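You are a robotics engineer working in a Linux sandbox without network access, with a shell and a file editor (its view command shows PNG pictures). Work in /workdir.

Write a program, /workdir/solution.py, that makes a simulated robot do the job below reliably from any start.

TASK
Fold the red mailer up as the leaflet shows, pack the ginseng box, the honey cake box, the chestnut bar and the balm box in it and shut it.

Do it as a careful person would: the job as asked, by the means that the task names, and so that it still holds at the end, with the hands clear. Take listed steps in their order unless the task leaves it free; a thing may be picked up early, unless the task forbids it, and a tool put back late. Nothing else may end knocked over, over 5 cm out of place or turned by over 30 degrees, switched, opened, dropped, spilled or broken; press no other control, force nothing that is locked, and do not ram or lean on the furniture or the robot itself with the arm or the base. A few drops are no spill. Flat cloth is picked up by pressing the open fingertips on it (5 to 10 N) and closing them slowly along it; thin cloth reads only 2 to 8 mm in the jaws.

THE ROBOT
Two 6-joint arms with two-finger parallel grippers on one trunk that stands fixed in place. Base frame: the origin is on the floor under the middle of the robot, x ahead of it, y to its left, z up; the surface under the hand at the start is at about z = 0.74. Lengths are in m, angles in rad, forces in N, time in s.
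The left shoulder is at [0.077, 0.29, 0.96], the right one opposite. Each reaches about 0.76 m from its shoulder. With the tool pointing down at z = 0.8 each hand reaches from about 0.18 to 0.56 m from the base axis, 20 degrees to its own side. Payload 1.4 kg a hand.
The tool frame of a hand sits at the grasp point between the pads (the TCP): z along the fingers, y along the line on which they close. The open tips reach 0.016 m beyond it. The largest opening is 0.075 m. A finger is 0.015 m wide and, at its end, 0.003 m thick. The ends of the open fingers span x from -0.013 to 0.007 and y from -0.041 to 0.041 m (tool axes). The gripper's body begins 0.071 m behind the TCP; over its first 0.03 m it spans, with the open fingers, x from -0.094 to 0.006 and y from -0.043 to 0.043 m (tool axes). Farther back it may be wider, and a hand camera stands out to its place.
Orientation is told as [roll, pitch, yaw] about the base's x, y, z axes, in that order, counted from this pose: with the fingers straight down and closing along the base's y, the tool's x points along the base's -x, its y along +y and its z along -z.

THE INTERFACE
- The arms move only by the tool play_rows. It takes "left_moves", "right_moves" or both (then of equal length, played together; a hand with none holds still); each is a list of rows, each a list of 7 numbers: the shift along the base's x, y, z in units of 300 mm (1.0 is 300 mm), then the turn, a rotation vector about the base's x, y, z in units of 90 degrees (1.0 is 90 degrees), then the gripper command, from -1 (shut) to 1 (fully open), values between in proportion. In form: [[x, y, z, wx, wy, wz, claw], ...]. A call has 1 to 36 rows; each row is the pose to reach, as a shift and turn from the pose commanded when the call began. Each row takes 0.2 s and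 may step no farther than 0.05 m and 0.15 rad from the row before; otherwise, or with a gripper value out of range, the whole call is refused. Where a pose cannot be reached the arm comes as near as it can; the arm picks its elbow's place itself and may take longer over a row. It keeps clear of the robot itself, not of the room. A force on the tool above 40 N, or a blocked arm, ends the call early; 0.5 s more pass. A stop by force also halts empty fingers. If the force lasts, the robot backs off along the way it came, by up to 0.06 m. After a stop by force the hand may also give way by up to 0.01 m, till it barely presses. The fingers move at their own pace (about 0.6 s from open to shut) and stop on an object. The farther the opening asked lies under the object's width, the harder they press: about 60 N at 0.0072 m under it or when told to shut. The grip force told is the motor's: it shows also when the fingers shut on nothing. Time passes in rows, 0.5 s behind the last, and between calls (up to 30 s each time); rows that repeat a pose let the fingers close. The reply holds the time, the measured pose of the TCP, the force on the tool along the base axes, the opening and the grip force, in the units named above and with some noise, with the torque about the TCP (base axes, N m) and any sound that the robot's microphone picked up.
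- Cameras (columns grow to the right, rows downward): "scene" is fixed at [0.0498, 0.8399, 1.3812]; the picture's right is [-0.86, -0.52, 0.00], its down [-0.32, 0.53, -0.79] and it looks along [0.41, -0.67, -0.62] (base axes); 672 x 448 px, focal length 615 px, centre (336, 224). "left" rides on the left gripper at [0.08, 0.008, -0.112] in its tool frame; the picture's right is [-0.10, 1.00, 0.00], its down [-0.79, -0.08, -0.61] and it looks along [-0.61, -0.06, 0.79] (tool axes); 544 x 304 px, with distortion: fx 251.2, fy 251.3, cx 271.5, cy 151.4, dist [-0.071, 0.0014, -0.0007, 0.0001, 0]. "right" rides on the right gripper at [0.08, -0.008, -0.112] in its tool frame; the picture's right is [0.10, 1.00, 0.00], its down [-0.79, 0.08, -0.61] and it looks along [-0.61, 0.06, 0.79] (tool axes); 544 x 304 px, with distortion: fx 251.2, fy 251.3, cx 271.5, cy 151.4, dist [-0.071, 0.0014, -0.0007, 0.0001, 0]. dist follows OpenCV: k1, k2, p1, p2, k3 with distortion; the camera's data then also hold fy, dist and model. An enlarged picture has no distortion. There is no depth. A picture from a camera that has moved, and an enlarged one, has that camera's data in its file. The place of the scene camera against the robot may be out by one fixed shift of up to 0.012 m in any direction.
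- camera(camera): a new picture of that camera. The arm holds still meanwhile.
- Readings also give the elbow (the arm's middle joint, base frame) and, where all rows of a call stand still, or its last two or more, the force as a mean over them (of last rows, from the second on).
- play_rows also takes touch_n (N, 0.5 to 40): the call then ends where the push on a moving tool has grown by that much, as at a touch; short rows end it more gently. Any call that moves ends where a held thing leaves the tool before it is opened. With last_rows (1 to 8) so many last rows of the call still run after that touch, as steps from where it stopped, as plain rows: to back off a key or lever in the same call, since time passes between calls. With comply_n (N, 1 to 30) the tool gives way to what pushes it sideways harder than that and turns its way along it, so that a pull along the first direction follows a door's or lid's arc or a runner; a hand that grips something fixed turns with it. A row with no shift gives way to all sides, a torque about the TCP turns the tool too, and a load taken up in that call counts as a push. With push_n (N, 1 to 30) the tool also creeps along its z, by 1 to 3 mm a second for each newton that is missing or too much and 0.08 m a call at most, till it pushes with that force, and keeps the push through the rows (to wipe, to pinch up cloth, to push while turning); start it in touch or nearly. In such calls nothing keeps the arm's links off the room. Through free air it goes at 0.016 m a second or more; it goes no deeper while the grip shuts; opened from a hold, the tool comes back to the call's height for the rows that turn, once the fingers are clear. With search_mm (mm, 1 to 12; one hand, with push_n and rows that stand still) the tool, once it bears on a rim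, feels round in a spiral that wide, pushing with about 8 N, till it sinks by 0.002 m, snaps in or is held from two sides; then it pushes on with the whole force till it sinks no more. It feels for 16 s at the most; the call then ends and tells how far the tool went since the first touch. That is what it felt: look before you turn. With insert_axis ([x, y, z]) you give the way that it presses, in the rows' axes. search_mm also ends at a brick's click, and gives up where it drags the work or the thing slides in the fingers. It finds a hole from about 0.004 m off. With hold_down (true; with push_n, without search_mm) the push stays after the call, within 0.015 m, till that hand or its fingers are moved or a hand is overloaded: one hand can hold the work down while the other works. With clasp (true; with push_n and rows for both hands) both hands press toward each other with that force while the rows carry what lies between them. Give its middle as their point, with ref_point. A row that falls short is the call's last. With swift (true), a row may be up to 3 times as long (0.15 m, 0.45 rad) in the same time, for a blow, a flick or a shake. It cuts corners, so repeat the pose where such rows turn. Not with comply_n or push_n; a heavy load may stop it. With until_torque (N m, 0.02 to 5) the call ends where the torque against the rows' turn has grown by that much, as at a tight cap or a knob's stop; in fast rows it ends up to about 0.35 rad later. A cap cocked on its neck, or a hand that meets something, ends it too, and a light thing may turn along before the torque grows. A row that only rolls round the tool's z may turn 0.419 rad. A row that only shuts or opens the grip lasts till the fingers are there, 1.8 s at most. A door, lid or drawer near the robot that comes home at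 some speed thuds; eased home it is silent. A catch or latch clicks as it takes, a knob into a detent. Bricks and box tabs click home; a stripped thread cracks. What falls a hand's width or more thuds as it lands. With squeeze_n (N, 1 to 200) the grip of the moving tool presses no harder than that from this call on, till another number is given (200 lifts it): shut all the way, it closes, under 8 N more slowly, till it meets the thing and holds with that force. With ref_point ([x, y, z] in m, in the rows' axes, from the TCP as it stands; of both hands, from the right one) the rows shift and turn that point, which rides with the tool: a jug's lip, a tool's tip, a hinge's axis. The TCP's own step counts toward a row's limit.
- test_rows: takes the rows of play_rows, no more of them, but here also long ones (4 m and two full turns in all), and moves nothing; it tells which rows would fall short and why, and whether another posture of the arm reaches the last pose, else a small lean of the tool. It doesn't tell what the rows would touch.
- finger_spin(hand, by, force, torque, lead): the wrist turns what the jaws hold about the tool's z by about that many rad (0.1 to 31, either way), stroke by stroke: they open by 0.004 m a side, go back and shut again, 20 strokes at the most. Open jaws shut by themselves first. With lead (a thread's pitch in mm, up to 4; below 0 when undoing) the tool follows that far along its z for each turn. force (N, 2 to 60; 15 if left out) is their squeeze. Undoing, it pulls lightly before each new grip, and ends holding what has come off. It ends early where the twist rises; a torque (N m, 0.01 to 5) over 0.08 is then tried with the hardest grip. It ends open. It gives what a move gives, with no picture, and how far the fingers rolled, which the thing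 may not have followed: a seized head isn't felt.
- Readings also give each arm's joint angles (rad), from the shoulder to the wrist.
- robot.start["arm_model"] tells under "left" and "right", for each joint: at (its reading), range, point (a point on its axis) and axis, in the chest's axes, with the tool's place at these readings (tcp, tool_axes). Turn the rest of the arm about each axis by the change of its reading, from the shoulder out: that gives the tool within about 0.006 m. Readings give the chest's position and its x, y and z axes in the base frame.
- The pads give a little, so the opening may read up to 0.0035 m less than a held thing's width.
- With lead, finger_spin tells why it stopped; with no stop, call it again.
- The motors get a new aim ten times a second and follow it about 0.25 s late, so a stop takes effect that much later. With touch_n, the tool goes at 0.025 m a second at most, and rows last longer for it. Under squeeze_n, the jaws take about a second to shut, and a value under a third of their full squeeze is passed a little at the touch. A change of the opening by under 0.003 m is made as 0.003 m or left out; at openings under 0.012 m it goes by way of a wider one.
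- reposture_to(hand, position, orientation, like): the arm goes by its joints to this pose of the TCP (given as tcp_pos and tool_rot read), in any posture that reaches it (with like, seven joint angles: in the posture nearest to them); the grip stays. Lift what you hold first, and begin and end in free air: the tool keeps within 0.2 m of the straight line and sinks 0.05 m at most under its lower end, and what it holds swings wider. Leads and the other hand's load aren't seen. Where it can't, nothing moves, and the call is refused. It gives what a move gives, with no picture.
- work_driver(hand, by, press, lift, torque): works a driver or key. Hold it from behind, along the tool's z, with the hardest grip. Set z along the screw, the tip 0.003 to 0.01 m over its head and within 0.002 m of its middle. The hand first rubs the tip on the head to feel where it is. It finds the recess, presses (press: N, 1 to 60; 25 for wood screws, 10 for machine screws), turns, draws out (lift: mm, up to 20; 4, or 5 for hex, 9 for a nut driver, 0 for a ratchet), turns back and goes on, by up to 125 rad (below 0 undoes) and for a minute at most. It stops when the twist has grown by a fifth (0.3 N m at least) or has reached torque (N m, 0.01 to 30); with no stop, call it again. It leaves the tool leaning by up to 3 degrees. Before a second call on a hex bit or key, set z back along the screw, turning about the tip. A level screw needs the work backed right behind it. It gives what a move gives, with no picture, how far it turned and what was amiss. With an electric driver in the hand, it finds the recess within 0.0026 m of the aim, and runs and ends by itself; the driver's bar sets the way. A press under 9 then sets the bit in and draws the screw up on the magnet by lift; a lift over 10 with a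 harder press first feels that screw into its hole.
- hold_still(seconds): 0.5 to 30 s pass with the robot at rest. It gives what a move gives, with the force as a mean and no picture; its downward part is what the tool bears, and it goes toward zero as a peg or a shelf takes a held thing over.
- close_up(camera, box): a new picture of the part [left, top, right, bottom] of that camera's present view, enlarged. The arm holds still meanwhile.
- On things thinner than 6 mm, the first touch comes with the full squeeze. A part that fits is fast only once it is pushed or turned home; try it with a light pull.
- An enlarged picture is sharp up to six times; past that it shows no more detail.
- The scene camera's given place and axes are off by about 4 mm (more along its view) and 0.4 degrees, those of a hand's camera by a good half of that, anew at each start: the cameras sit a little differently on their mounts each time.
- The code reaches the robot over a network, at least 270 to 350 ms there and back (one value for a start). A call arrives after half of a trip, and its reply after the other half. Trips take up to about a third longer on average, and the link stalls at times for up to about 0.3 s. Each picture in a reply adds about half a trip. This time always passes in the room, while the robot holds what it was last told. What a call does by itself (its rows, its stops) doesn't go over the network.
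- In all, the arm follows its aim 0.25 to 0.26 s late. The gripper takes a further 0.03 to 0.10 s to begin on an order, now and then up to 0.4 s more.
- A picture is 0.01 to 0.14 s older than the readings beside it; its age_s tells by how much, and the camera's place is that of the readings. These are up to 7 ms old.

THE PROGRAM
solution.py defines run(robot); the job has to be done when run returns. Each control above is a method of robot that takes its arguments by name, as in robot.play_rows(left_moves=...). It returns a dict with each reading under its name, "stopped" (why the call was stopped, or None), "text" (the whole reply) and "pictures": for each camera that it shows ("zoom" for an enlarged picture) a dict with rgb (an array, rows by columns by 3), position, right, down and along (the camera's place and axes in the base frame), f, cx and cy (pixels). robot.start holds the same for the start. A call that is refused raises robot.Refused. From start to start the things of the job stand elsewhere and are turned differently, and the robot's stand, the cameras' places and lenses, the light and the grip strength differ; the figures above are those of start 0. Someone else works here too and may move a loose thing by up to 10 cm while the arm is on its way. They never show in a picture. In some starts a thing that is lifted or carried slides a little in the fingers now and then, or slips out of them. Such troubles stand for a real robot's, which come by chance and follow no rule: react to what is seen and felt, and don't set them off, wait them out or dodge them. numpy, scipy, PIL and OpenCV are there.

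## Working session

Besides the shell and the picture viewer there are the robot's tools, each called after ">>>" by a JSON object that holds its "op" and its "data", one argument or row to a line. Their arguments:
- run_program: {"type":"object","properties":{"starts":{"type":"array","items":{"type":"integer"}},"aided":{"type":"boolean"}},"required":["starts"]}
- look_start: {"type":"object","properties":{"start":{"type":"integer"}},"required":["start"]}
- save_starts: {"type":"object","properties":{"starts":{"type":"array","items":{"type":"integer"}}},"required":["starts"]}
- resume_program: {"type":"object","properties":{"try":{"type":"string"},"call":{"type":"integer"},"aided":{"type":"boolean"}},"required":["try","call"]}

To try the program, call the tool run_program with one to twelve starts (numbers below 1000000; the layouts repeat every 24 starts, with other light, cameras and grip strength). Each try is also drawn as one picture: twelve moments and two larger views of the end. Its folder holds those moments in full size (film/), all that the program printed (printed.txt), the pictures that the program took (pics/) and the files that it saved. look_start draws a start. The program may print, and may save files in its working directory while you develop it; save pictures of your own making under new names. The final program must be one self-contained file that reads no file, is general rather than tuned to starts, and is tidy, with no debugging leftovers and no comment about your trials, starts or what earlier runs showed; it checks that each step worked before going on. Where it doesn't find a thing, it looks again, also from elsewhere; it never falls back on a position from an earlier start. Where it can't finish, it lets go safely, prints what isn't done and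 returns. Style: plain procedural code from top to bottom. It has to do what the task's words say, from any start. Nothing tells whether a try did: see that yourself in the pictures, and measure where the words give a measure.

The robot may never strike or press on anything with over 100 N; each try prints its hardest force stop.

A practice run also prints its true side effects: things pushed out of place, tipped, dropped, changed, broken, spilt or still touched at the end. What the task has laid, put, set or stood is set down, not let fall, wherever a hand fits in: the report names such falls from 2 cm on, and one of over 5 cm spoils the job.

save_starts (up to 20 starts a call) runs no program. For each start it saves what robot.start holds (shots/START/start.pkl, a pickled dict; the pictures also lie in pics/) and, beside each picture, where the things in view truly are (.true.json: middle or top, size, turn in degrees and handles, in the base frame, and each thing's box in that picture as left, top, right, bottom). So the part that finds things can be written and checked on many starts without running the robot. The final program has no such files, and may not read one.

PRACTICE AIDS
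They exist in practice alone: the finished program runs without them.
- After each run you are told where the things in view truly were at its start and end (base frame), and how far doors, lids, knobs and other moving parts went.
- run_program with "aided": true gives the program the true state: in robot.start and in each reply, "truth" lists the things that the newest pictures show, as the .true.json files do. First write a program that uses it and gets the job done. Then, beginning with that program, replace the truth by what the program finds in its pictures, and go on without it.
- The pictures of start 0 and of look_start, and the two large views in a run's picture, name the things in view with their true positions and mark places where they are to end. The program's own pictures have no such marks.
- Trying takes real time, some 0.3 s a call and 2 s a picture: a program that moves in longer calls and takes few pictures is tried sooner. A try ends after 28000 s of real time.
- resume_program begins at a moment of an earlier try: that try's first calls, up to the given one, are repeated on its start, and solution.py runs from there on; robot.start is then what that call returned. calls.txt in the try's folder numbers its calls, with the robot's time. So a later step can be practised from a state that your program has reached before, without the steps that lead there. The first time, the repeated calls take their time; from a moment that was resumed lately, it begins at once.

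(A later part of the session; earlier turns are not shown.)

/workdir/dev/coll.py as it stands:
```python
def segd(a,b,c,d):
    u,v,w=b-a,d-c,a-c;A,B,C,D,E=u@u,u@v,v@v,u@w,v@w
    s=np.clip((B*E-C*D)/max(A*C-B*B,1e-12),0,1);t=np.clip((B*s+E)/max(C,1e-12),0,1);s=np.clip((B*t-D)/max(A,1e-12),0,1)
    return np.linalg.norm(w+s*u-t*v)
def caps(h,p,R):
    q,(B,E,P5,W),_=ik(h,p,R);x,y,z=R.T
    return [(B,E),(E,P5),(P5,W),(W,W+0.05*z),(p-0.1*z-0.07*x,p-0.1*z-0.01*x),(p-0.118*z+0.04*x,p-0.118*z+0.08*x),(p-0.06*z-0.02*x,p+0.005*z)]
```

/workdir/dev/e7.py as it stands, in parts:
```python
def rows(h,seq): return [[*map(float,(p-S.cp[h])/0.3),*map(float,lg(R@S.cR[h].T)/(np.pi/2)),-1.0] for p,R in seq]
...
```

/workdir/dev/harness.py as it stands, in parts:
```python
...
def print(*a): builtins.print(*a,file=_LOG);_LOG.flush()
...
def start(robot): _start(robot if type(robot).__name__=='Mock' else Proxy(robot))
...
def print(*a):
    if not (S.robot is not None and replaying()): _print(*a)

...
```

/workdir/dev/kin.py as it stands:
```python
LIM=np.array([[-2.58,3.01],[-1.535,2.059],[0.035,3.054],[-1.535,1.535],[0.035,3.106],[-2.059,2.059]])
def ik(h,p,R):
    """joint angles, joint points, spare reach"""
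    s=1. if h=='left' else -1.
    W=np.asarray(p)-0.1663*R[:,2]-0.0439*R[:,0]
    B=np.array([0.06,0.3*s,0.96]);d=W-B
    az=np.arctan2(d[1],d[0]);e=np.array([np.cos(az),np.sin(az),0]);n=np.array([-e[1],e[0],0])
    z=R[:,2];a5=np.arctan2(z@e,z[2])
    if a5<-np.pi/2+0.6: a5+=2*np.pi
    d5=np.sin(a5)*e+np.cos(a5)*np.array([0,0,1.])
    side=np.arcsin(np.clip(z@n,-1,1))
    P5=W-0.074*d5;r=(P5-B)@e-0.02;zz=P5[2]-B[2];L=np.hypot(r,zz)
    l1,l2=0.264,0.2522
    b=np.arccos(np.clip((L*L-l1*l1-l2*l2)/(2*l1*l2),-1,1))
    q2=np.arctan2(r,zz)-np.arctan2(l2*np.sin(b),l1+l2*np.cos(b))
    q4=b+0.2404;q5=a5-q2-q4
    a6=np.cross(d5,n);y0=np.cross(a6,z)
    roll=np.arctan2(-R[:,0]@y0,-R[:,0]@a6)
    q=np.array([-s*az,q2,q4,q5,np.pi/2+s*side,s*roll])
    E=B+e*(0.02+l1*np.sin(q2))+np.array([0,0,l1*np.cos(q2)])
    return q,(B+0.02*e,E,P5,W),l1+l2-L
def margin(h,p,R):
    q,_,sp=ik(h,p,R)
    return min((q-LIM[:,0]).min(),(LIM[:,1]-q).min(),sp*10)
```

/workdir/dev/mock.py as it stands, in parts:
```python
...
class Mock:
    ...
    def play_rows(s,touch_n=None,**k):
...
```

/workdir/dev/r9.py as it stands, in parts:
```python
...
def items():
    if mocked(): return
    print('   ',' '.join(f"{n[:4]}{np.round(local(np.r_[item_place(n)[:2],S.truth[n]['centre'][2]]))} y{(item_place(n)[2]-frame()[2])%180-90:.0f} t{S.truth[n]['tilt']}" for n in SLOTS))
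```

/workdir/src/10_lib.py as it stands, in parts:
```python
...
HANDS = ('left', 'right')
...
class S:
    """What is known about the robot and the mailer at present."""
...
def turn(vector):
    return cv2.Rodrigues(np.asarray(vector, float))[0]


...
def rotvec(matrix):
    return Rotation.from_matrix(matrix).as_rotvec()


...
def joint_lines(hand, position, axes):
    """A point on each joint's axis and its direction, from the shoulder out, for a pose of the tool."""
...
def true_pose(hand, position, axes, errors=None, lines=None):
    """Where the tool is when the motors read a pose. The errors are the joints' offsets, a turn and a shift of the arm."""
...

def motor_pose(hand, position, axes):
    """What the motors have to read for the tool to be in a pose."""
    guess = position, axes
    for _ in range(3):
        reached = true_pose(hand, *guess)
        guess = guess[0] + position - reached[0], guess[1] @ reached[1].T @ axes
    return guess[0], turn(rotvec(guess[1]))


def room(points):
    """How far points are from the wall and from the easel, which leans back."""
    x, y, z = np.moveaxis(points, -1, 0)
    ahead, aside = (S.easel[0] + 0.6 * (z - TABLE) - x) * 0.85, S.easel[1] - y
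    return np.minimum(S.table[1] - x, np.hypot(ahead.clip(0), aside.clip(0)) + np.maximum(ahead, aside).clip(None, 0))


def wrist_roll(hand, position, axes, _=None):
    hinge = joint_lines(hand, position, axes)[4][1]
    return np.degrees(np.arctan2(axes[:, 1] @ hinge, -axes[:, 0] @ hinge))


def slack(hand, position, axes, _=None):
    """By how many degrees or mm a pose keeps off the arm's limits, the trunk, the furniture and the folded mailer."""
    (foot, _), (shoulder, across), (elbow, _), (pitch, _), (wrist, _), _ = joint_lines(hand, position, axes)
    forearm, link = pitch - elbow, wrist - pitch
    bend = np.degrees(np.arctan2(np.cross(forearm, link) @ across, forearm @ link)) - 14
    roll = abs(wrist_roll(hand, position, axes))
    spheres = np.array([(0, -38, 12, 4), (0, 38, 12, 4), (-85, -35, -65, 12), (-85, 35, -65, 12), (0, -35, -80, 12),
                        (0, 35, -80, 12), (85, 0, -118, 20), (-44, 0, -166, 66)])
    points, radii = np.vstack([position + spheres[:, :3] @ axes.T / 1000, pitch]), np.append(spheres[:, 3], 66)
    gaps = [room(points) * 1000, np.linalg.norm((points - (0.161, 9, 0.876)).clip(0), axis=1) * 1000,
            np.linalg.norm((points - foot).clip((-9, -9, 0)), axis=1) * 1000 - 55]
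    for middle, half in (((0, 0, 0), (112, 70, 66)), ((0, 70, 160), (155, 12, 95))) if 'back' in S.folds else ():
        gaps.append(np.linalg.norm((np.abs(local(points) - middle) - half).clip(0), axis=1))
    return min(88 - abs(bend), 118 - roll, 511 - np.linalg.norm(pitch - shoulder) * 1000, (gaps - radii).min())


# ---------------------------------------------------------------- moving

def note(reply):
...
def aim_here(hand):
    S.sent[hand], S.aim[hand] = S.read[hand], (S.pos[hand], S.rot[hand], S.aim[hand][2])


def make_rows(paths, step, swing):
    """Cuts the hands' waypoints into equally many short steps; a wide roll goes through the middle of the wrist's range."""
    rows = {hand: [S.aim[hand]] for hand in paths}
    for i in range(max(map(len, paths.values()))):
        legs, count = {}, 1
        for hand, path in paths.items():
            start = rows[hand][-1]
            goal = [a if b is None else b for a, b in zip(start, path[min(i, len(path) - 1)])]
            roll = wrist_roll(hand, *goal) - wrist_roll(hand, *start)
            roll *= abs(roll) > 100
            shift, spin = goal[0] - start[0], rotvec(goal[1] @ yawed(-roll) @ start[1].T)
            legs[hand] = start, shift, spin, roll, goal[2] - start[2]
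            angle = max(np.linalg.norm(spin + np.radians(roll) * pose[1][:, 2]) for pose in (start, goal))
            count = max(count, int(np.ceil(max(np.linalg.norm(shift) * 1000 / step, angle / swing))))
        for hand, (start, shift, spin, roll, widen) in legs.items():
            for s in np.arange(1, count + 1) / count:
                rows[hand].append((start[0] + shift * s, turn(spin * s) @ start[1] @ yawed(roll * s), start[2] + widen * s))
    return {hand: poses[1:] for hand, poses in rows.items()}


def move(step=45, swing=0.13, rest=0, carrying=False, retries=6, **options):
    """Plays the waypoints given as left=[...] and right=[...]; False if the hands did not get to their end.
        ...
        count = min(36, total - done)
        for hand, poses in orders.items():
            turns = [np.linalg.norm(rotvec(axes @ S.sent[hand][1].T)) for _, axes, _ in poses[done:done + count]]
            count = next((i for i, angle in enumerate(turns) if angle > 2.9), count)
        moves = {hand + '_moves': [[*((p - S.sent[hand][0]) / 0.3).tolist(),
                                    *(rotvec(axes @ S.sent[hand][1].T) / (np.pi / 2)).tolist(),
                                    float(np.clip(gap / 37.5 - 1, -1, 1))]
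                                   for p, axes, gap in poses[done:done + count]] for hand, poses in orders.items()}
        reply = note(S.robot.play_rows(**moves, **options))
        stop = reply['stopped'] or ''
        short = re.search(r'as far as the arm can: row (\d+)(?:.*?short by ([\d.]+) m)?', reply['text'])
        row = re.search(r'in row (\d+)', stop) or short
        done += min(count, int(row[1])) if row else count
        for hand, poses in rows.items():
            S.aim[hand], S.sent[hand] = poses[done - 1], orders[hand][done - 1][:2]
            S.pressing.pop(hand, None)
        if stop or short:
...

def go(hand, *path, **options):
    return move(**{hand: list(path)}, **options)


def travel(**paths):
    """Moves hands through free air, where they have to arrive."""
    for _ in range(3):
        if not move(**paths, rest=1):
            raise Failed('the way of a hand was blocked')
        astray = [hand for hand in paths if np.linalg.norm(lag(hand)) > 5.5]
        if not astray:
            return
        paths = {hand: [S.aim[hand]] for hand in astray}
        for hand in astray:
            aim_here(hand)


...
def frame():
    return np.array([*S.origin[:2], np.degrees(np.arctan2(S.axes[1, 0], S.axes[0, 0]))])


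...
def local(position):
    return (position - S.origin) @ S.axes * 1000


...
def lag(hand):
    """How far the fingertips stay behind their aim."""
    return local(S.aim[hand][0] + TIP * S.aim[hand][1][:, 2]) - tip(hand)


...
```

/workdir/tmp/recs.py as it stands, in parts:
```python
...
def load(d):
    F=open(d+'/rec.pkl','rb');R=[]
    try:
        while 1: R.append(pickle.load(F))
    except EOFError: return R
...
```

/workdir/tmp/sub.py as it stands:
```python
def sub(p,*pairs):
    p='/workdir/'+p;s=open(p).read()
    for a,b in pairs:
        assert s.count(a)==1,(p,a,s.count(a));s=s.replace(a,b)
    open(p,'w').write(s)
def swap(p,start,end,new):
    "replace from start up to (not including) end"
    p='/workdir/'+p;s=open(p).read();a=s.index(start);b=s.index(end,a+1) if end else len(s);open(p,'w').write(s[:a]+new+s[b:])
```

```bash
cd /workdir; cat dev/mock.py; cat solution.py | tail -40; cat runs/057*/log.txt | head -60
```

```text
"""dry run: python3 dev/mock.py x y yaw  -> reach margins / arm gaps of solution.py per dbg tag"""
import sys,os,numpy as np
os.chdir('/workdir/tmp')
G={};exec(open('/workdir/solution.py').read(),G);K={'np':np};exec(open('/workdir/dev/kin.py').read(),K);exec(open('/workdir/dev/coll.py').read(),K)
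from scipy.spatial.transform import Rotation as Rot
DOWN=np.diag([-1.,1,-1])
HP=np.array([(x,y,z) for x in(-94,6) for y in(-43,43) for z in(-55,-101)]+[(x,y,z) for x in(73,97) for y in(-20,20) for z in(-130,-106)]+[(0,-40,16),(0,40,16)])/1e3
class Mock:
    mock=1;hold={}
    class Refused(Exception): pass
    def __init__(s,x,y,yaw):
        s.p={'left':np.array([.31,.2,.97]),'right':np.array([.34,-.2,.95])};s.R={h:DOWN for h in s.p};s.o={h:.075 for h in s.p};s.t=0;s.m=(x,y,yaw);s.w={};s.start=s.rep()
    def rep(s,stop=None):
        r={'t':round(s.t),'stopped':stop,'text':'','truth':[dict(name='red mailer',centre=[*s.m[:2],.741],yaw=s.m[2],tilt=0)]}
        for h in s.p: r.update({h+'_tcp_pos':s.p[h],h+'_tool_rot':Rot.from_matrix(s.R[h]@DOWN.T).as_euler('xyz'),h+'_ft_force':np.zeros(3),h+'_opening':s.o[h],h+'_torque':np.zeros(3)})
        return r
    def rec(s,k,v,info=''):
        if k not in s.w or v<s.w[k][0]: s.w[k]=(v,info)
    def check(s):
        C={}
        for h in s.p:
            q,_,sp=K['ik'](h,s.p[h],s.R[h]);L=K['LIM'];m=np.minimum(q-L[:,0],L[:,1]-q);s.rec(h[0]+'near',516.2-sp*1e3-180);m[2]=1
            s.rec(h[0]+'J',np.degrees(m.min()),f'j{m.argmin()+1}');s.rec(h[0]+'reach',sp*1e3);C[h]=K['caps'](h,s.p[h],s.R[h])
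            if G['S'].table:
                for i,r in ((2,.055),(3,.04)): s.rec('room',(G['room'](np.array(C[h][i])).min()-r)*1e3,h[0]+str(i))
                s.rec('room',G['room'](s.p[h]+HP@s.R[h].T).min()*1e3,h[0]+'hand')
            for i,r in ((2,.066),(3,.044),(4,.04),(5,.018)):
                for P in C[h][i]: s.rec('slab',(np.hypot(max(P[0]-.161,0),max(P[2]-.876,0))-r)*1e3,h[0]+str(i))
        r=[.06,.075,.072,.046,.04,.018,.012]
        for i in range(7):
            for j in range(7): s.rec('arms',(K["segd"](*C["left"][i],*C["right"][j])-r[i]-r[j]+(.03 if max(i,j)<2 else -.022 if 5 in(i,j) else 0))*1e3,f'{i}{j}')
    def play_rows(s,touch_n=None,**k):
        b={h:(s.p[h],s.R[h]) for h in s.p};hs=[h for h in s.p if h+'_moves' in k];s.t+=.85
        for i in range(len(k[hs[0]+'_moves'])):
            s.t+=.2
            for h in hs:
                p0,R0=s.p[h],s.R[h]
                w=np.array(k[h+'_moves'][i]);s.p[h]=b[h][0]+w[:3]*.3;s.R[h]=Rot.from_rotvec(w[3:6]*np.pi/2).as_matrix()@b[h][1];s.o[h]=max((w[6]+1)*.0375,s.hold.get(h,.0025))
                assert np.linalg.norm(s.p[h]-p0)<.05 and Rot.from_matrix(s.R[h]@R0.T).magnitude()<.149
            s.check()
            T={h:G['true_pose'](h,s.p[h],s.R[h]) for h in hs} if touch_n else 0
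            if touch_n and any((T[h][0]+.016*T[h][1][:,2])[2]-abs(T[h][1][2,1])*s.o[h]/2<.743 for h in hs): return s.rep('changed by as much')
            if touch_n and k.get('none'): pass
        if 'left_moves' in k or 1: G['S'].clicks+=1
        return s.rep()
    def hold_still(s,seconds): s.t+=seconds;return s.rep()
def dbg(tag,*h):
    R=G['S'].robot;lim=dict(lJ=6,rJ=6,lreach=18,rreach=18,lnear=12,rnear=12,slab=10,arms=22,room=10)
    bad=' '.join(f'{k}={v:.0f}{"("+i+")" if i else ""}' for k,(v,i) in R.w.items() if v<lim[k] or 'all' in sys.argv)
    if bad: print(f'  {tag}: {bad}')
    R.w={}
import pickle,time
L=pickle.load(open('/workdir/dev/layouts.pkl','rb'));S=G['S']
G['dbg']=dbg;G['print']=lambda *a:print(' ',*a) if str(a[0]).startswith(('Stop','plan')) and (a[0]!='plan' or 'plan' in sys.argv) else None
OFF=[float(a[4:]) for a in sys.argv if a.startswith('off=')] or [0]
def survey():
    for h in G['HANDS']: S.errors[h][3]=np.radians(OFF[0]);S.aim[h]=(*G['true_pose'](h,*S.sent[h]),75)
    S.table,S.easel,S.items,S.folds=lay['table'],lay['easel'],{n:p.copy() for n,p in lay['items'].items()},{};G['set_frame'](*lay['blank']);G['high_pictures'](G['HIGH_LOOKS']);G['low_pictures'](G['LOW_LOOKS']);dbg('survey')
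_take=G['take'];_jaws=G['jaws']
def take(name,*a,**k):
    Mock.hold={G['hand_for'](name):G['SIZES'][name][1]/1e3};return _take(name,*a,**k)
_pf=G['pinch_front'];_pr=G['prise_up_front']
def free(f):
    def g(*a): Mock.hold={};return f(*a)
    return g
G.update(survey=survey,picture=lambda c:None,calibrate=lambda *a:None,match=lambda *a:None,table_map=lambda *a:None,take=take,pinch_front=free(_pf),prise_up_front=free(_pr),
  spot_item=lambda n,s:(1,S.items[n]),fit_item=lambda n,v,p:(1,p),is_inside=lambda n,h:G['travel'](**{h:[G['at']((G['SIDE'][h]*60,-20,140),G['leaning'](h,0,0,90),75)]}) or 1)
for i in [int(a) for a in sys.argv[1:] if a.isdigit() and __name__=='__main__']:
    lay=L[i];t0=time.time();S.table=None;S.pressing={};R=Mock(*lay['blank']);print('layout',i);G['run'](R);dbg('end');print('  time',round(R.t),'cpu',round(time.time()-t0),*[np.round(np.multiply(S.places[k],(1e3,1e3,1))) for k in('prising','walls')])
import numpy as np
def run(robot):
    def p(tag,r): print(tag,np.round(np.array(r['right_tcp_pos'])*1e3),np.round(np.degrees(r['right_tool_rot']),1),[l for l in r['text'].split('\n') if 'reach' in l or 'stopped' in l])
    p('start',robot.start)
    def rows(n,d,w=(0,0,0)): return [[*(np.array(d)*k/n/.3),*(np.array(w)*k/n/90),1] for k in range(1,n+1)]
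    p('out 400',robot.play_rows(right_moves=rows(9,(.4,0,0))))
    p('hold',robot.play_rows(right_moves=rows(2,(0,0,0))))
    p('back 150',robot.play_rows(right_moves=rows(4,(-.15,0,0))))
    p('hold',robot.play_rows(right_moves=rows(2,(0,0,0))))
    p('roll 170',robot.play_rows(right_moves=rows(21,(0,0,0),(0,0,170))))
    p('hold',robot.play_rows(right_moves=rows(2,(0,0,0))))
    p('back 80',robot.play_rows(right_moves=rows(10,(0,0,0),(0,0,-80))))cat: 'runs/057*/log.txt': No such file or directory
```

```bash
cd /workdir && cat dev/full.py dev/which.py; cat tmp/recs.py; python3 - <<'E'
import pickle,glob,re,collections
seen=collections.Counter()
for d in sorted(glob.glob('runs/056_*/rec.pkl')+glob.glob('runs/057_*/rec.pkl')):
    f=open(d,'rb');n=0
    while True:
        try: name,r=pickle.load(f)
        except EOFError: break
        for l in r.get('text','').split('\n'):
            if 'out of reach' in l or 'as far as' in l:
                k=re.sub(r'[\d.]+','N',l)
                seen[k]+=1
                if seen[k]<3: print(d[5:17],n,l[:600])
        n+=1
E
```

```text
LAY={0: (0.444, -0.078, 23), 1: (0.386, -0.005, -101), 2: (0.298, -0.003, -77), 3: (0.404, 0.015, -120), 4: (0.437, 0.072, -101), 5: (0.389, 0.006, -77), 6: (0.454, -0.11, -108), 7: (0.368, 0.07, -109), 8: (0.316, 0.038, -99), 9: (0.415, -0.005, -101), 10: (0.379, -0.14, -61), 11: (0.357, 0.045, -99), 12: (0.324, -0.07, -90), 13: (0.409, -0.024, -96), 14: (0.371, -0.005, -87), 15: (0.431, -0.093, -108), 16: (0.4, -0.083, -106), 17: (0.433, 0.107, -122), 18: (0.317, -0.143, -85), 19: (0.399, 0.034, -106), 20: (0.408, 0.043, -106), 21: (0.476, -0.199, -114), 22: (0.392, -0.242, -74), 23: (0.379, -0.133, -90)}
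def which():
    m=S.truth['red mailer'];return min(LAY,key=lambda s:np.hypot(LAY[s][0]-m['centre'][0],LAY[s][1]-m['centre'][1])+abs(LAY[s][2]-m['yaw'])*0.003)
import pickle,numpy as np
from scipy.spatial.transform import Rotation
def load(d):
    F=open(d+'/rec.pkl','rb');R=[]
    try:
        while 1: R.append(pickle.load(F))
    except EOFError: return R
def pose(r,h): return np.array(r[h+'_tcp_pos']),Rotation.from_euler('xyz',r[h+'_tool_rot']).as_matrix()@np.diag([-1.,1,-1])
056_start1/r 602 left hand out of reach, approached as far as the arm can: row 2 (row 2: the arm would meet the robot's body; short by 0.007 m and 0.0 rad)
056_start1/r 603 left hand out of reach, approached as far as the arm can: row 1 (row 1: the arm would meet the robot's body; short by 0.005 m and 0.0 rad)
056_start10/ 384 right hand out of reach, approached as far as the arm can: row 1 (row 1: the arm can't take that pose from this posture; short by 0.0 m and 0.052 rad)
056_start10/ 459 right hand out of reach, approached as far as the arm can: row 4 (row 4: the arm would meet the robot's body; short by 0.016 m and 0.105 rad)
056_start10/ 460 right hand out of reach, approached as far as the arm can: row 1 (row 1: the arm would meet the robot's body; short by 0.029 m and 0.0 rad)
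056_start14/ 351 right hand out of reach, approached as far as the arm can: row 1 (row 1: the arm can't take that pose from this posture; short by 0.0 m and 0.14 rad)
056_start5/r 126 right hand out of reach, approached as far as the arm can: row 4 (row 4: joint 4 at its end (1 is at the shoulder); short by 0.005 m and 0.087 rad)
```

```bash
cd /workdir && ls runs/057*; cat runs/057*/printed.txt | cut -c1-330; cat dev/full.py | head; cat dev/part.py tmp/p1.py; cat dev/geo.py
```

```text
calls.txt
film
film.png
pics
printed.txt
solution.py
start [ 314. -115.  952.] [ 0.5 -0.2  0.1] []
out 400 [ 478. -102.  949.] [ 4.3 -9.4 -0.4] ['right hand out of reach, approached as far as the arm can: row 4 (row 4: joint 4 at its end (1 is at the shoulder); short by 0.047 m and 0.0 rad)']
hold [ 480. -101.  950.] [ 4.5 -9.9 -0.4] []
back 150 [ 294. -119.  956.] [ 0.7 -0.6  0.2] []
hold [ 294. -120.  955.] [ 0.6 -0.4  0.2] []
roll 170 [ 294. -118.  953.] [  0.9  -0.6 161.2] ['right hand out of reach, approached as far as the arm can: row 21 (row 21: joint 6 at its end (1 is at the shoulder); short by 0.001 m and 0.122 rad)']
hold [ 294. -118.  953.] [  0.9  -0.6 161.2] []
back 80 [ 295. -117.  954.] [ 0.4 -0.5 83.3] []

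"""margins of single steps at chosen places: part(layout, place, folds, fn)"""
import sys;sys.argv=sys.argv[:1]
src=open('/workdir/dev/mock.py').read();M={'__name__':'m'};exec(src,M);G,S,L,Mock=M['G'],M['S'],M['L'],M['Mock']
import numpy as np
G['dbg']=lambda *a:None
def part(i,place,fn,folds=None,places=None):
    lay=L[i];S.table,S.easel,S.items,S.pressing=lay['table'],lay['easel'],{},{};R=Mock(*place);G['start'](R);G['set_frame'](*place)
    S.folds=dict(folds or dict(front=82,back=82,lid=0));S.places={k:place for k in('ears','sides','lid','walls','prising')};S.places.update(places or {})
    fn();w=R.w
    print(i,np.round(np.multiply(place,(1e3,1e3,1))),' '.join(f'{k}={v:.0f}{"("+n+")" if n else ""}' for k,(v,n) in w.items()))
exec(open('/workdir/dev/part.py').read())
for i in range(24):
    lay=L[i];S.table,S.easel=lay['table'],lay['easel'];G['choose_places']();P=dict(S.places)
    if lay['easel'][0]>.58 and lay['table'][0]<.31: continue
    def f():
        G['travel'](left=[G['at']((-225,0,135),G['leaning']('left',50,12,0),0)]);S.robot.w={}
        try: G['right_back_wall']('left')
        except G['Failed']: pass
    part(i,P['sides'],f,dict(front=88,back=70,lid=0))
"""offline clearance checks: exec after src/*.py"""
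import glob
for f in sorted(glob.glob('/workdir/src/1*.py')): exec(open(f).read())
exec(open('/workdir/dev/kin.py').read());exec(open('/workdir/dev/coll.py').read())
np.set_printoptions(precision=0,suppress=True,linewidth=200)
def _box(x,y,z,n=5):
    g=np.stack(np.meshgrid(np.linspace(*x,n),np.linspace(*y,n),np.linspace(*z,n)),-1).reshape(-1,3)
    return g
def hand_points(gap):
    "tool frame, mm, origin at the tips"
    P={}
    for k,sg in (('f+',1),('f-',-1)):
        q=[]
        for d in (0,8,16,24,32,40,48,56,64,72,80,87):
            lo=np.interp(d,(0,46,68,87),(-5.5,-48,-94,-94));th=np.interp(d,(0,27,70,87),(3,6,20,20))
            for x in np.linspace(lo,6,6): q+=[(x,sg*gap/2,-d),(x,sg*min(gap/2+th,max(43,gap/2+3+d*.05)),-d)]
        q=np.array(q);P[k]=q[q[:,2]>-20];P['s'+k[1]]=q[q[:,2]<-20]
    P['body']=_box((-94,6),(-43,43),(-117,-87),8)
    a=np.linspace(0,6.28,16);P['wrist']=np.array([(-44+38*np.cos(t),38*np.sin(t),-z) for t in a for z in np.arange(120,225,12)])
    P['cam']=np.vstack([_box((73,97),(-20,20),(-146,-122),3),_box((0,75),(-12,12),(-140,-120),6)])
    return P
def poly_dist(Q,poly):
    poly=np.array(poly,float);a=poly;b=np.roll(poly,-1,0);e=b-a;d=Q[:,None,:2]-a[None]
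    t=np.clip((d*e).sum(2)/(e*e).sum(1),0,1);edge=np.linalg.norm(d-t[...,None]*e,axis=2).min(1)
    cr=e[:,0]*d[...,1]-e[:,1]*d[...,0];inside=(cr>=0).all(1)|(cr<=0).all(1)
    return np.hypot(np.where(inside,0,edge),Q[:,2]-1.5)-1.5
def clear(wp,folds,skip=()):
    "min distance per (hand part, panel); wp = at(...) waypoint"
    p,R,gap=wp;out={};o=local(p+TIP*R[:,2]);Rl=S.axes.T@R;poses=panel_poses(folds)
    for part,Q in hand_points(gap or 0).items():
        Q=o+Q@Rl.T;out[part,'table']=Q[:,2].min()
        for n,(A,t) in poses.items(): out[part,n]=poly_dist((Q-t)@A,PANELS[n][3]).min()
    return {k:v for k,v in out.items() if not any(k[1]==s or (k[0][0],k[1])==s or k==s for s in skip)}
def worst(c,n=2): return ' '.join(f"{k[0]}/{k[1]}={v:.0f}" for k,v in sorted(c.items(),key=lambda x:x[1])[:n])
def kin(h,wp):
    "joint margin deg, spare reach mm, slab mm"
    q,_,sp=ik(h,wp[0],wp[1]);m=np.minimum(q-LIM[:,0],LIM[:,1]-q);C=caps(h,wp[0],wp[1])
    slab=min((np.hypot(max(P[0]-.161,0),max(P[2]-.876,0))-r)*1e3 for i,r in ((2,.066),(3,.044),(4,.04),(5,.018)) for P in C[i])
    return np.degrees(m.min()),m.argmin()+1,sp*1e3,slab
def arms(l,r):
    A,B=caps('left',*l[:2]),caps('right',*r[:2]);rr=[.06,.075,.072,.046,.04,.018,.012]
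    return min((segd(*A[i],*B[j])-rr[i]-rr[j]+(.03 if max(i,j)<2 else 0))*1e3 for i in range(7) for j in range(7))
def ks(h,wp): m,j,sp,sl=kin(h,wp);return f"J{j}:{m:.0f} reach{sp:.0f} slab{sl:.0f}"
def ori(lu,lv,roll):
    "lean (deg) of the hand toward +u, +v; roll: direction of straight edge, 0 = toward robot (-v), 90 = +u"
    return tool((-tan(lu),-tan(lv),-1),(sin(roll),-cos(roll),0))
def score(h,wp,F,skip,other=None,cap=25):
    m,j,sp,sl=kin(h,wp);c=min(min(v*(3 if k[0][0]=='s' and ('f',k[1]) in skip and v>0 else 1) for k,v in clear(wp,f,skip).items()) for f in (F if isinstance(F,list) else [F]))
    a=99 if other is None else arms(wp,other) if h=='left' else arms(other,wp)
    return min(c,cap,m*1.5,sp,sl,a),c,m,sp,sl,a
def search(h,cases,lus,lvs,rolls,gap=0,n=4,finger=0):
    "cases: (point,folds,skip,other)"
    out=[]
    for lu in lus:
        for lv in lvs:
            for r in rolls:
                R=ori(lu,lv,r)
                if min(kin(h,at(c[0],R,gap,finger))[0] for c in cases)<5: continue
                s=np.array([score(h,at(p,R,gap,finger),F,sk,o) for p,F,sk,o in cases]).min(0);out.append((s[0]-.002*(abs(lu)+abs(lv)),lu,lv,r,s))
    for o in sorted(out,key=lambda x:-x[0])[:n]: print('  lu,lv,roll',o[1:4],'clear,J,reach,slab,arms',o[4][1:])
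def path_search(h,cases,grid,lim=(16,16,46),gap=0,finger=0):
    G=np.array(grid);T=[]
    for p,F,sk,o in cases:
        T.append([score(h,at(p,ori(*g),gap,finger),F,sk,o)[0] if kin(h,at(p,ori(*g),gap,finger))[0]>5 else -99 for g in G])
    D=np.abs(G[:,None]-G[None]);ok=(D<=lim).all(2);cost=(D/lim).sum(2)*.3
    val=np.array(T[0],float);pen=np.zeros(len(G));back=[]
    for t in T[1:]:
        m=np.where(ok,np.minimum(val[None,:],np.array(t)[:,None])-pen[None,:]-cost,-999);j=m.argmax(1);back.append(j)
        val,pen=np.minimum(val[j],t),pen[j]+cost[np.arange(len(G)),j]
    i=(val-pen).argmax();seq=[i]
    for j in back[::-1]: seq.append(j[seq[-1]])
    for c,i,t in zip(cases,seq[::-1],T): wp=at(c[0],ori(*G[i]),gap,finger);print(' ',np.round(c[0]),G[i],round(t[i]),worst(clear(wp,c[1][-1] if isinstance(c[1],list) else c[1],c[2])),ks(h,wp))
import functools
_HP={}
def fast(wp,poses,names,ear=None,lowtip=True):
    "min clearance of the hand to the named panels (+ shaft to table); and of the shaft to the pushed panel"
    p,R,gap=wp;g=round(gap or 0)
    if g not in _HP:
        P=hand_points(g);_HP[g]=np.vstack([P[k] for k in('f+','f-')]),np.vstack([v for k,v in P.items() if k[0]!='f'])
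    o=local(p+TIP*R[:,2]);Rl=S.axes.T@R;F,B=[o+Q@Rl.T for Q in _HP[g]];A=np.vstack([F,B]);c=B[:,2].min()-3;e=99
    for ps in poses:
        for n in names:
            Q=((B if lowtip and n in('back','front') else A)-ps[n][1])@ps[n][0];Q=Q[np.abs(Q[:,2])<35]
            if len(Q): c=min(c,poly_dist(Q,PANELS[n][3]).min())
        if ear:
            Q=(B-ps[ear][1])@ps[ear][0];Q=Q[np.abs(Q[:,2])<35]
            if len(Q): e=min(e,poly_dist(Q,PANELS[ear][3]).min())
    return c,e
def anneal(f,x,sig,n=1500,seed=0):
    rng=np.random.default_rng(seed);x=np.array(x,float);best=f(x)
    for i in range(n):
        y=x+rng.normal(size=x.shape)*sig*(rng.random(x.shape)<.3)*rng.choice([.25,.6,1.5]);v=f(y)
        if v>best: best,x=v,y
    return best,x
```

```bash
cd /workdir && cp -r src tmp/src_056 && python3 - <<'E'
exec(open('tmp/sub.py').read())
swap('src/10_lib.py','def slack(','# ---------------------------------------------------------------- moving','''def slack(hand, position, axes, _=None):
    """By how many degrees or mm a pose keeps off the arm's limits, the trunk, the furniture and the folded mailer."""
    reading = motor_pose(hand, position, axes, 1)
    (foot, _), (shoulder, across), (elbow, _), (pitch, _), (wrist, _), _ = joint_lines(hand, *reading)
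    forearm, link = pitch - elbow, wrist - pitch
    bend = np.degrees(np.arctan2(np.cross(forearm, link) @ across, forearm @ link)) - 14
    spheres = np.array([(0, -38, 12, 4), (0, 38, 12, 4), (-85, -35, -65, 12), (-85, 35, -65, 12), (0, -35, -80, 12),
                        (0, 35, -80, 12), (85, 0, -118, 30), (-44, 0, -166, 66)])
    points, as_read = (np.vstack([tcp + spheres[:, :3] @ frame.T / 1000, pitch]) for tcp, frame in ((position, axes), reading))
    gaps = [room(points) * 1000, np.linalg.norm((as_read - (0.161, 9, 0.876)).clip(0), axis=1) * 1000,
            np.linalg.norm((as_read - foot).clip((-9, -9, 0)), axis=1) * 1000 - 55]
    for middle, half in (((0, 0, 0), (112, 70, 66)), ((0, 70, 160), (155, 12, 95))) if 'back' in S.folds else ():
        gaps.append(np.linalg.norm((np.abs(local(points) - middle) - half).clip(0), axis=1))
    return min(88 - abs(bend), 118 - abs(wrist_roll(hand, *reading)), 505 - np.linalg.norm(pitch - shoulder) * 1000,
               (gaps - np.append(spheres[:, 3], 66)).min())


''')
sub('src/10_lib.py',('def motor_pose(hand, position, axes):','def motor_pose(hand, position, axes, rounds=3):'),('''    guess = position, axes
    for _ in range(3):''','''    guess = position, axes
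    for _ in range(rounds):'''),
('''def make_rows(''','''def fall_short(hand, before, metres, radians):
    """Takes a hand's commanded pose back along its last step, by as much as that step fell short."""
    position, axes = S.sent[hand]
    shift, spin = before[0] - position, rotvec(before[1] @ axes.T)
    shift, spin = (way * min(1, short / (np.linalg.norm(way) + 1e-9)) for way, short in ((shift, metres), (spin, radians)))
    S.sent[hand] = position + shift, turn(spin) @ axes
    S.aim[hand] = (*true_pose(hand, *S.sent[hand]), S.aim[hand][2])


def make_rows('''))
swap('src/10_lib.py','''        reply = note(S.robot.play_rows(**moves, **options))''','def go(hand','''        reply, start = note(S.robot.play_rows(**moves, **options)), dict(S.sent)
        stop = reply['stopped'] or ''
        short = re.findall(r'(left|right) hand out of reach.*?row (\\d+).*?short by ([\\d.]+) m and ([\\d.]+) rad', reply['text'])
        played = min(count, *[int(row) for row in re.findall(r'in row (\\d+)', stop) or [row for _, row, _, _ in short]], 36)
        done += played
        for hand, poses in rows.items():
            S.aim[hand], S.sent[hand] = poses[done - 1], orders[hand][done - 1][:2]
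            S.pressing.pop(hand, None)
        if stop:
            for hand in HANDS:
                aim_here(hand)
            pressing, S.pressing = S.pressing, {}
            if pressing:
                move(**{hand: [aim] for hand, (_, aim) in pressing.items()}, step=10)
            S.pressing = pressing
            if 'left the tool' in stop:
                go_on = not carrying
            else:
                go_on = 'changed by as much' not in stop and not any(hand + ' hand' in stop for hand in rows)
        elif short:
            for hand, _, metres, radians in short:
                fall_short(hand, orders[hand][done - 2] if played > 1 else start[hand], float(metres), float(radians))
            go_on = max(float(metres) for _, _, metres, _ in short) < 0.015
        else:
            continue
        if not go_on or not retries:
            return False
        remaining = {hand: poses[done - bool(stop):] for hand, poses in rows.items()}
        return (done == total and not stop) or move(step, swing, 0, carrying, retries - 1, **remaining, **options)
    return True


''')
sub('src/10_lib.py',('''        astray = [hand for hand in paths if np.linalg.norm(lag(hand)) > 5.5]
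        if not astray:''','''        astray = [hand for hand in paths if np.linalg.norm(lag(hand)) > 5.5 or np.linalg.norm(rotvec(S.aim[hand][1] @ S.rot[hand].T)) > 0.06]
        if not astray or 'out of reach' in S.reply['text']:'''))
E
grep -n "def move" -A52 src/10_lib.py | tail -32
python3 - <<'E'
import glob,re
exec(open('/workdir/tmp/recs.py').read())
import collections
c=collections.Counter()
for d in sorted(glob.glob('/workdir/runs/05[056]_*')):
    try:R=load(d)
    except Exception as e: continue
    for n,r in R:
        if r.get('stopped'): c[re.sub(r'[-\d.]+','N',r['stopped'])[:230]]+=1
for k,v in c.most_common(): print(v,k)
E
```

```text
205-        short = re.findall(r'(left|right) hand out of reach.*?row (\d+).*?short by ([\d.]+) m and ([\d.]+) rad', reply['text'])
206-        played = min(count, *[int(row) for row in re.findall(r'in row (\d+)', stop) or [row for _, row, _, _ in short]], 36)
207-        done += played
208-        for hand, poses in rows.items():
209-            S.aim[hand], S.sent[hand] = poses[done - 1], orders[hand][done - 1][:2]
210-            S.pressing.pop(hand, None)
211-        if stop:
212-            for hand in HANDS:
213-                aim_here(hand)
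214-            pressing, S.pressing = S.pressing, {}
215-            if pressing:
216-                move(**{hand: [aim] for hand, (_, aim) in pressing.items()}, step=10)
217-            S.pressing = pressing
218-            if 'left the tool' in stop:
219-                go_on = not carrying
220-            else:
221-                go_on = 'changed by as much' not in stop and not any(hand + ' hand' in stop for hand in rows)
222-        elif short:
223-            for hand, _, metres, radians in short:
224-                fall_short(hand, orders[hand][done - 2] if played > 1 else start[hand], float(metres), float(radians))
225-            go_on = max(float(metres) for _, _, metres, _ in short) < 0.015
226-        else:
227-            continue
228-        if not go_on or not retries:
229-            return False
230-        remaining = {hand: poses[done - bool(stop):] for hand, poses in rows.items()}
231-        return (done == total and not stop) or move(step, swing, 0, carrying, retries - 1, **remaining, **options)
232-    return True
233-
234-
235-def go(hand, *path, **options):
236-    return move(**{hand: list(path)}, **options)
313 stopped in row N (left hand): the force on the tool changed by as much as was asked; the commanded pose now lies on the row's line, as far along as the tool got
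287 stopped in row N (right hand): the force on the tool changed by as much as was asked; the commanded pose now lies on the row's line, as far along as the tool got
38 stopped in row N (left hand): the force on the tool passed its limit at N N (the readings are from after the stop); the commanded pose is now the measured one
30 stopped in row N (left hand): the held thing left the tool; the commanded pose is now the measured one
14 stopped in row N (right hand): the force on the tool passed its limit at N N (the readings are from after the stop); the commanded pose is now the measured one
5 stopped in row N (right hand): the held thing left the tool; the commanded pose is now the measured one
1 stopped in row N (right hand): the arm was blocked; the commanded pose is now the measured one
```

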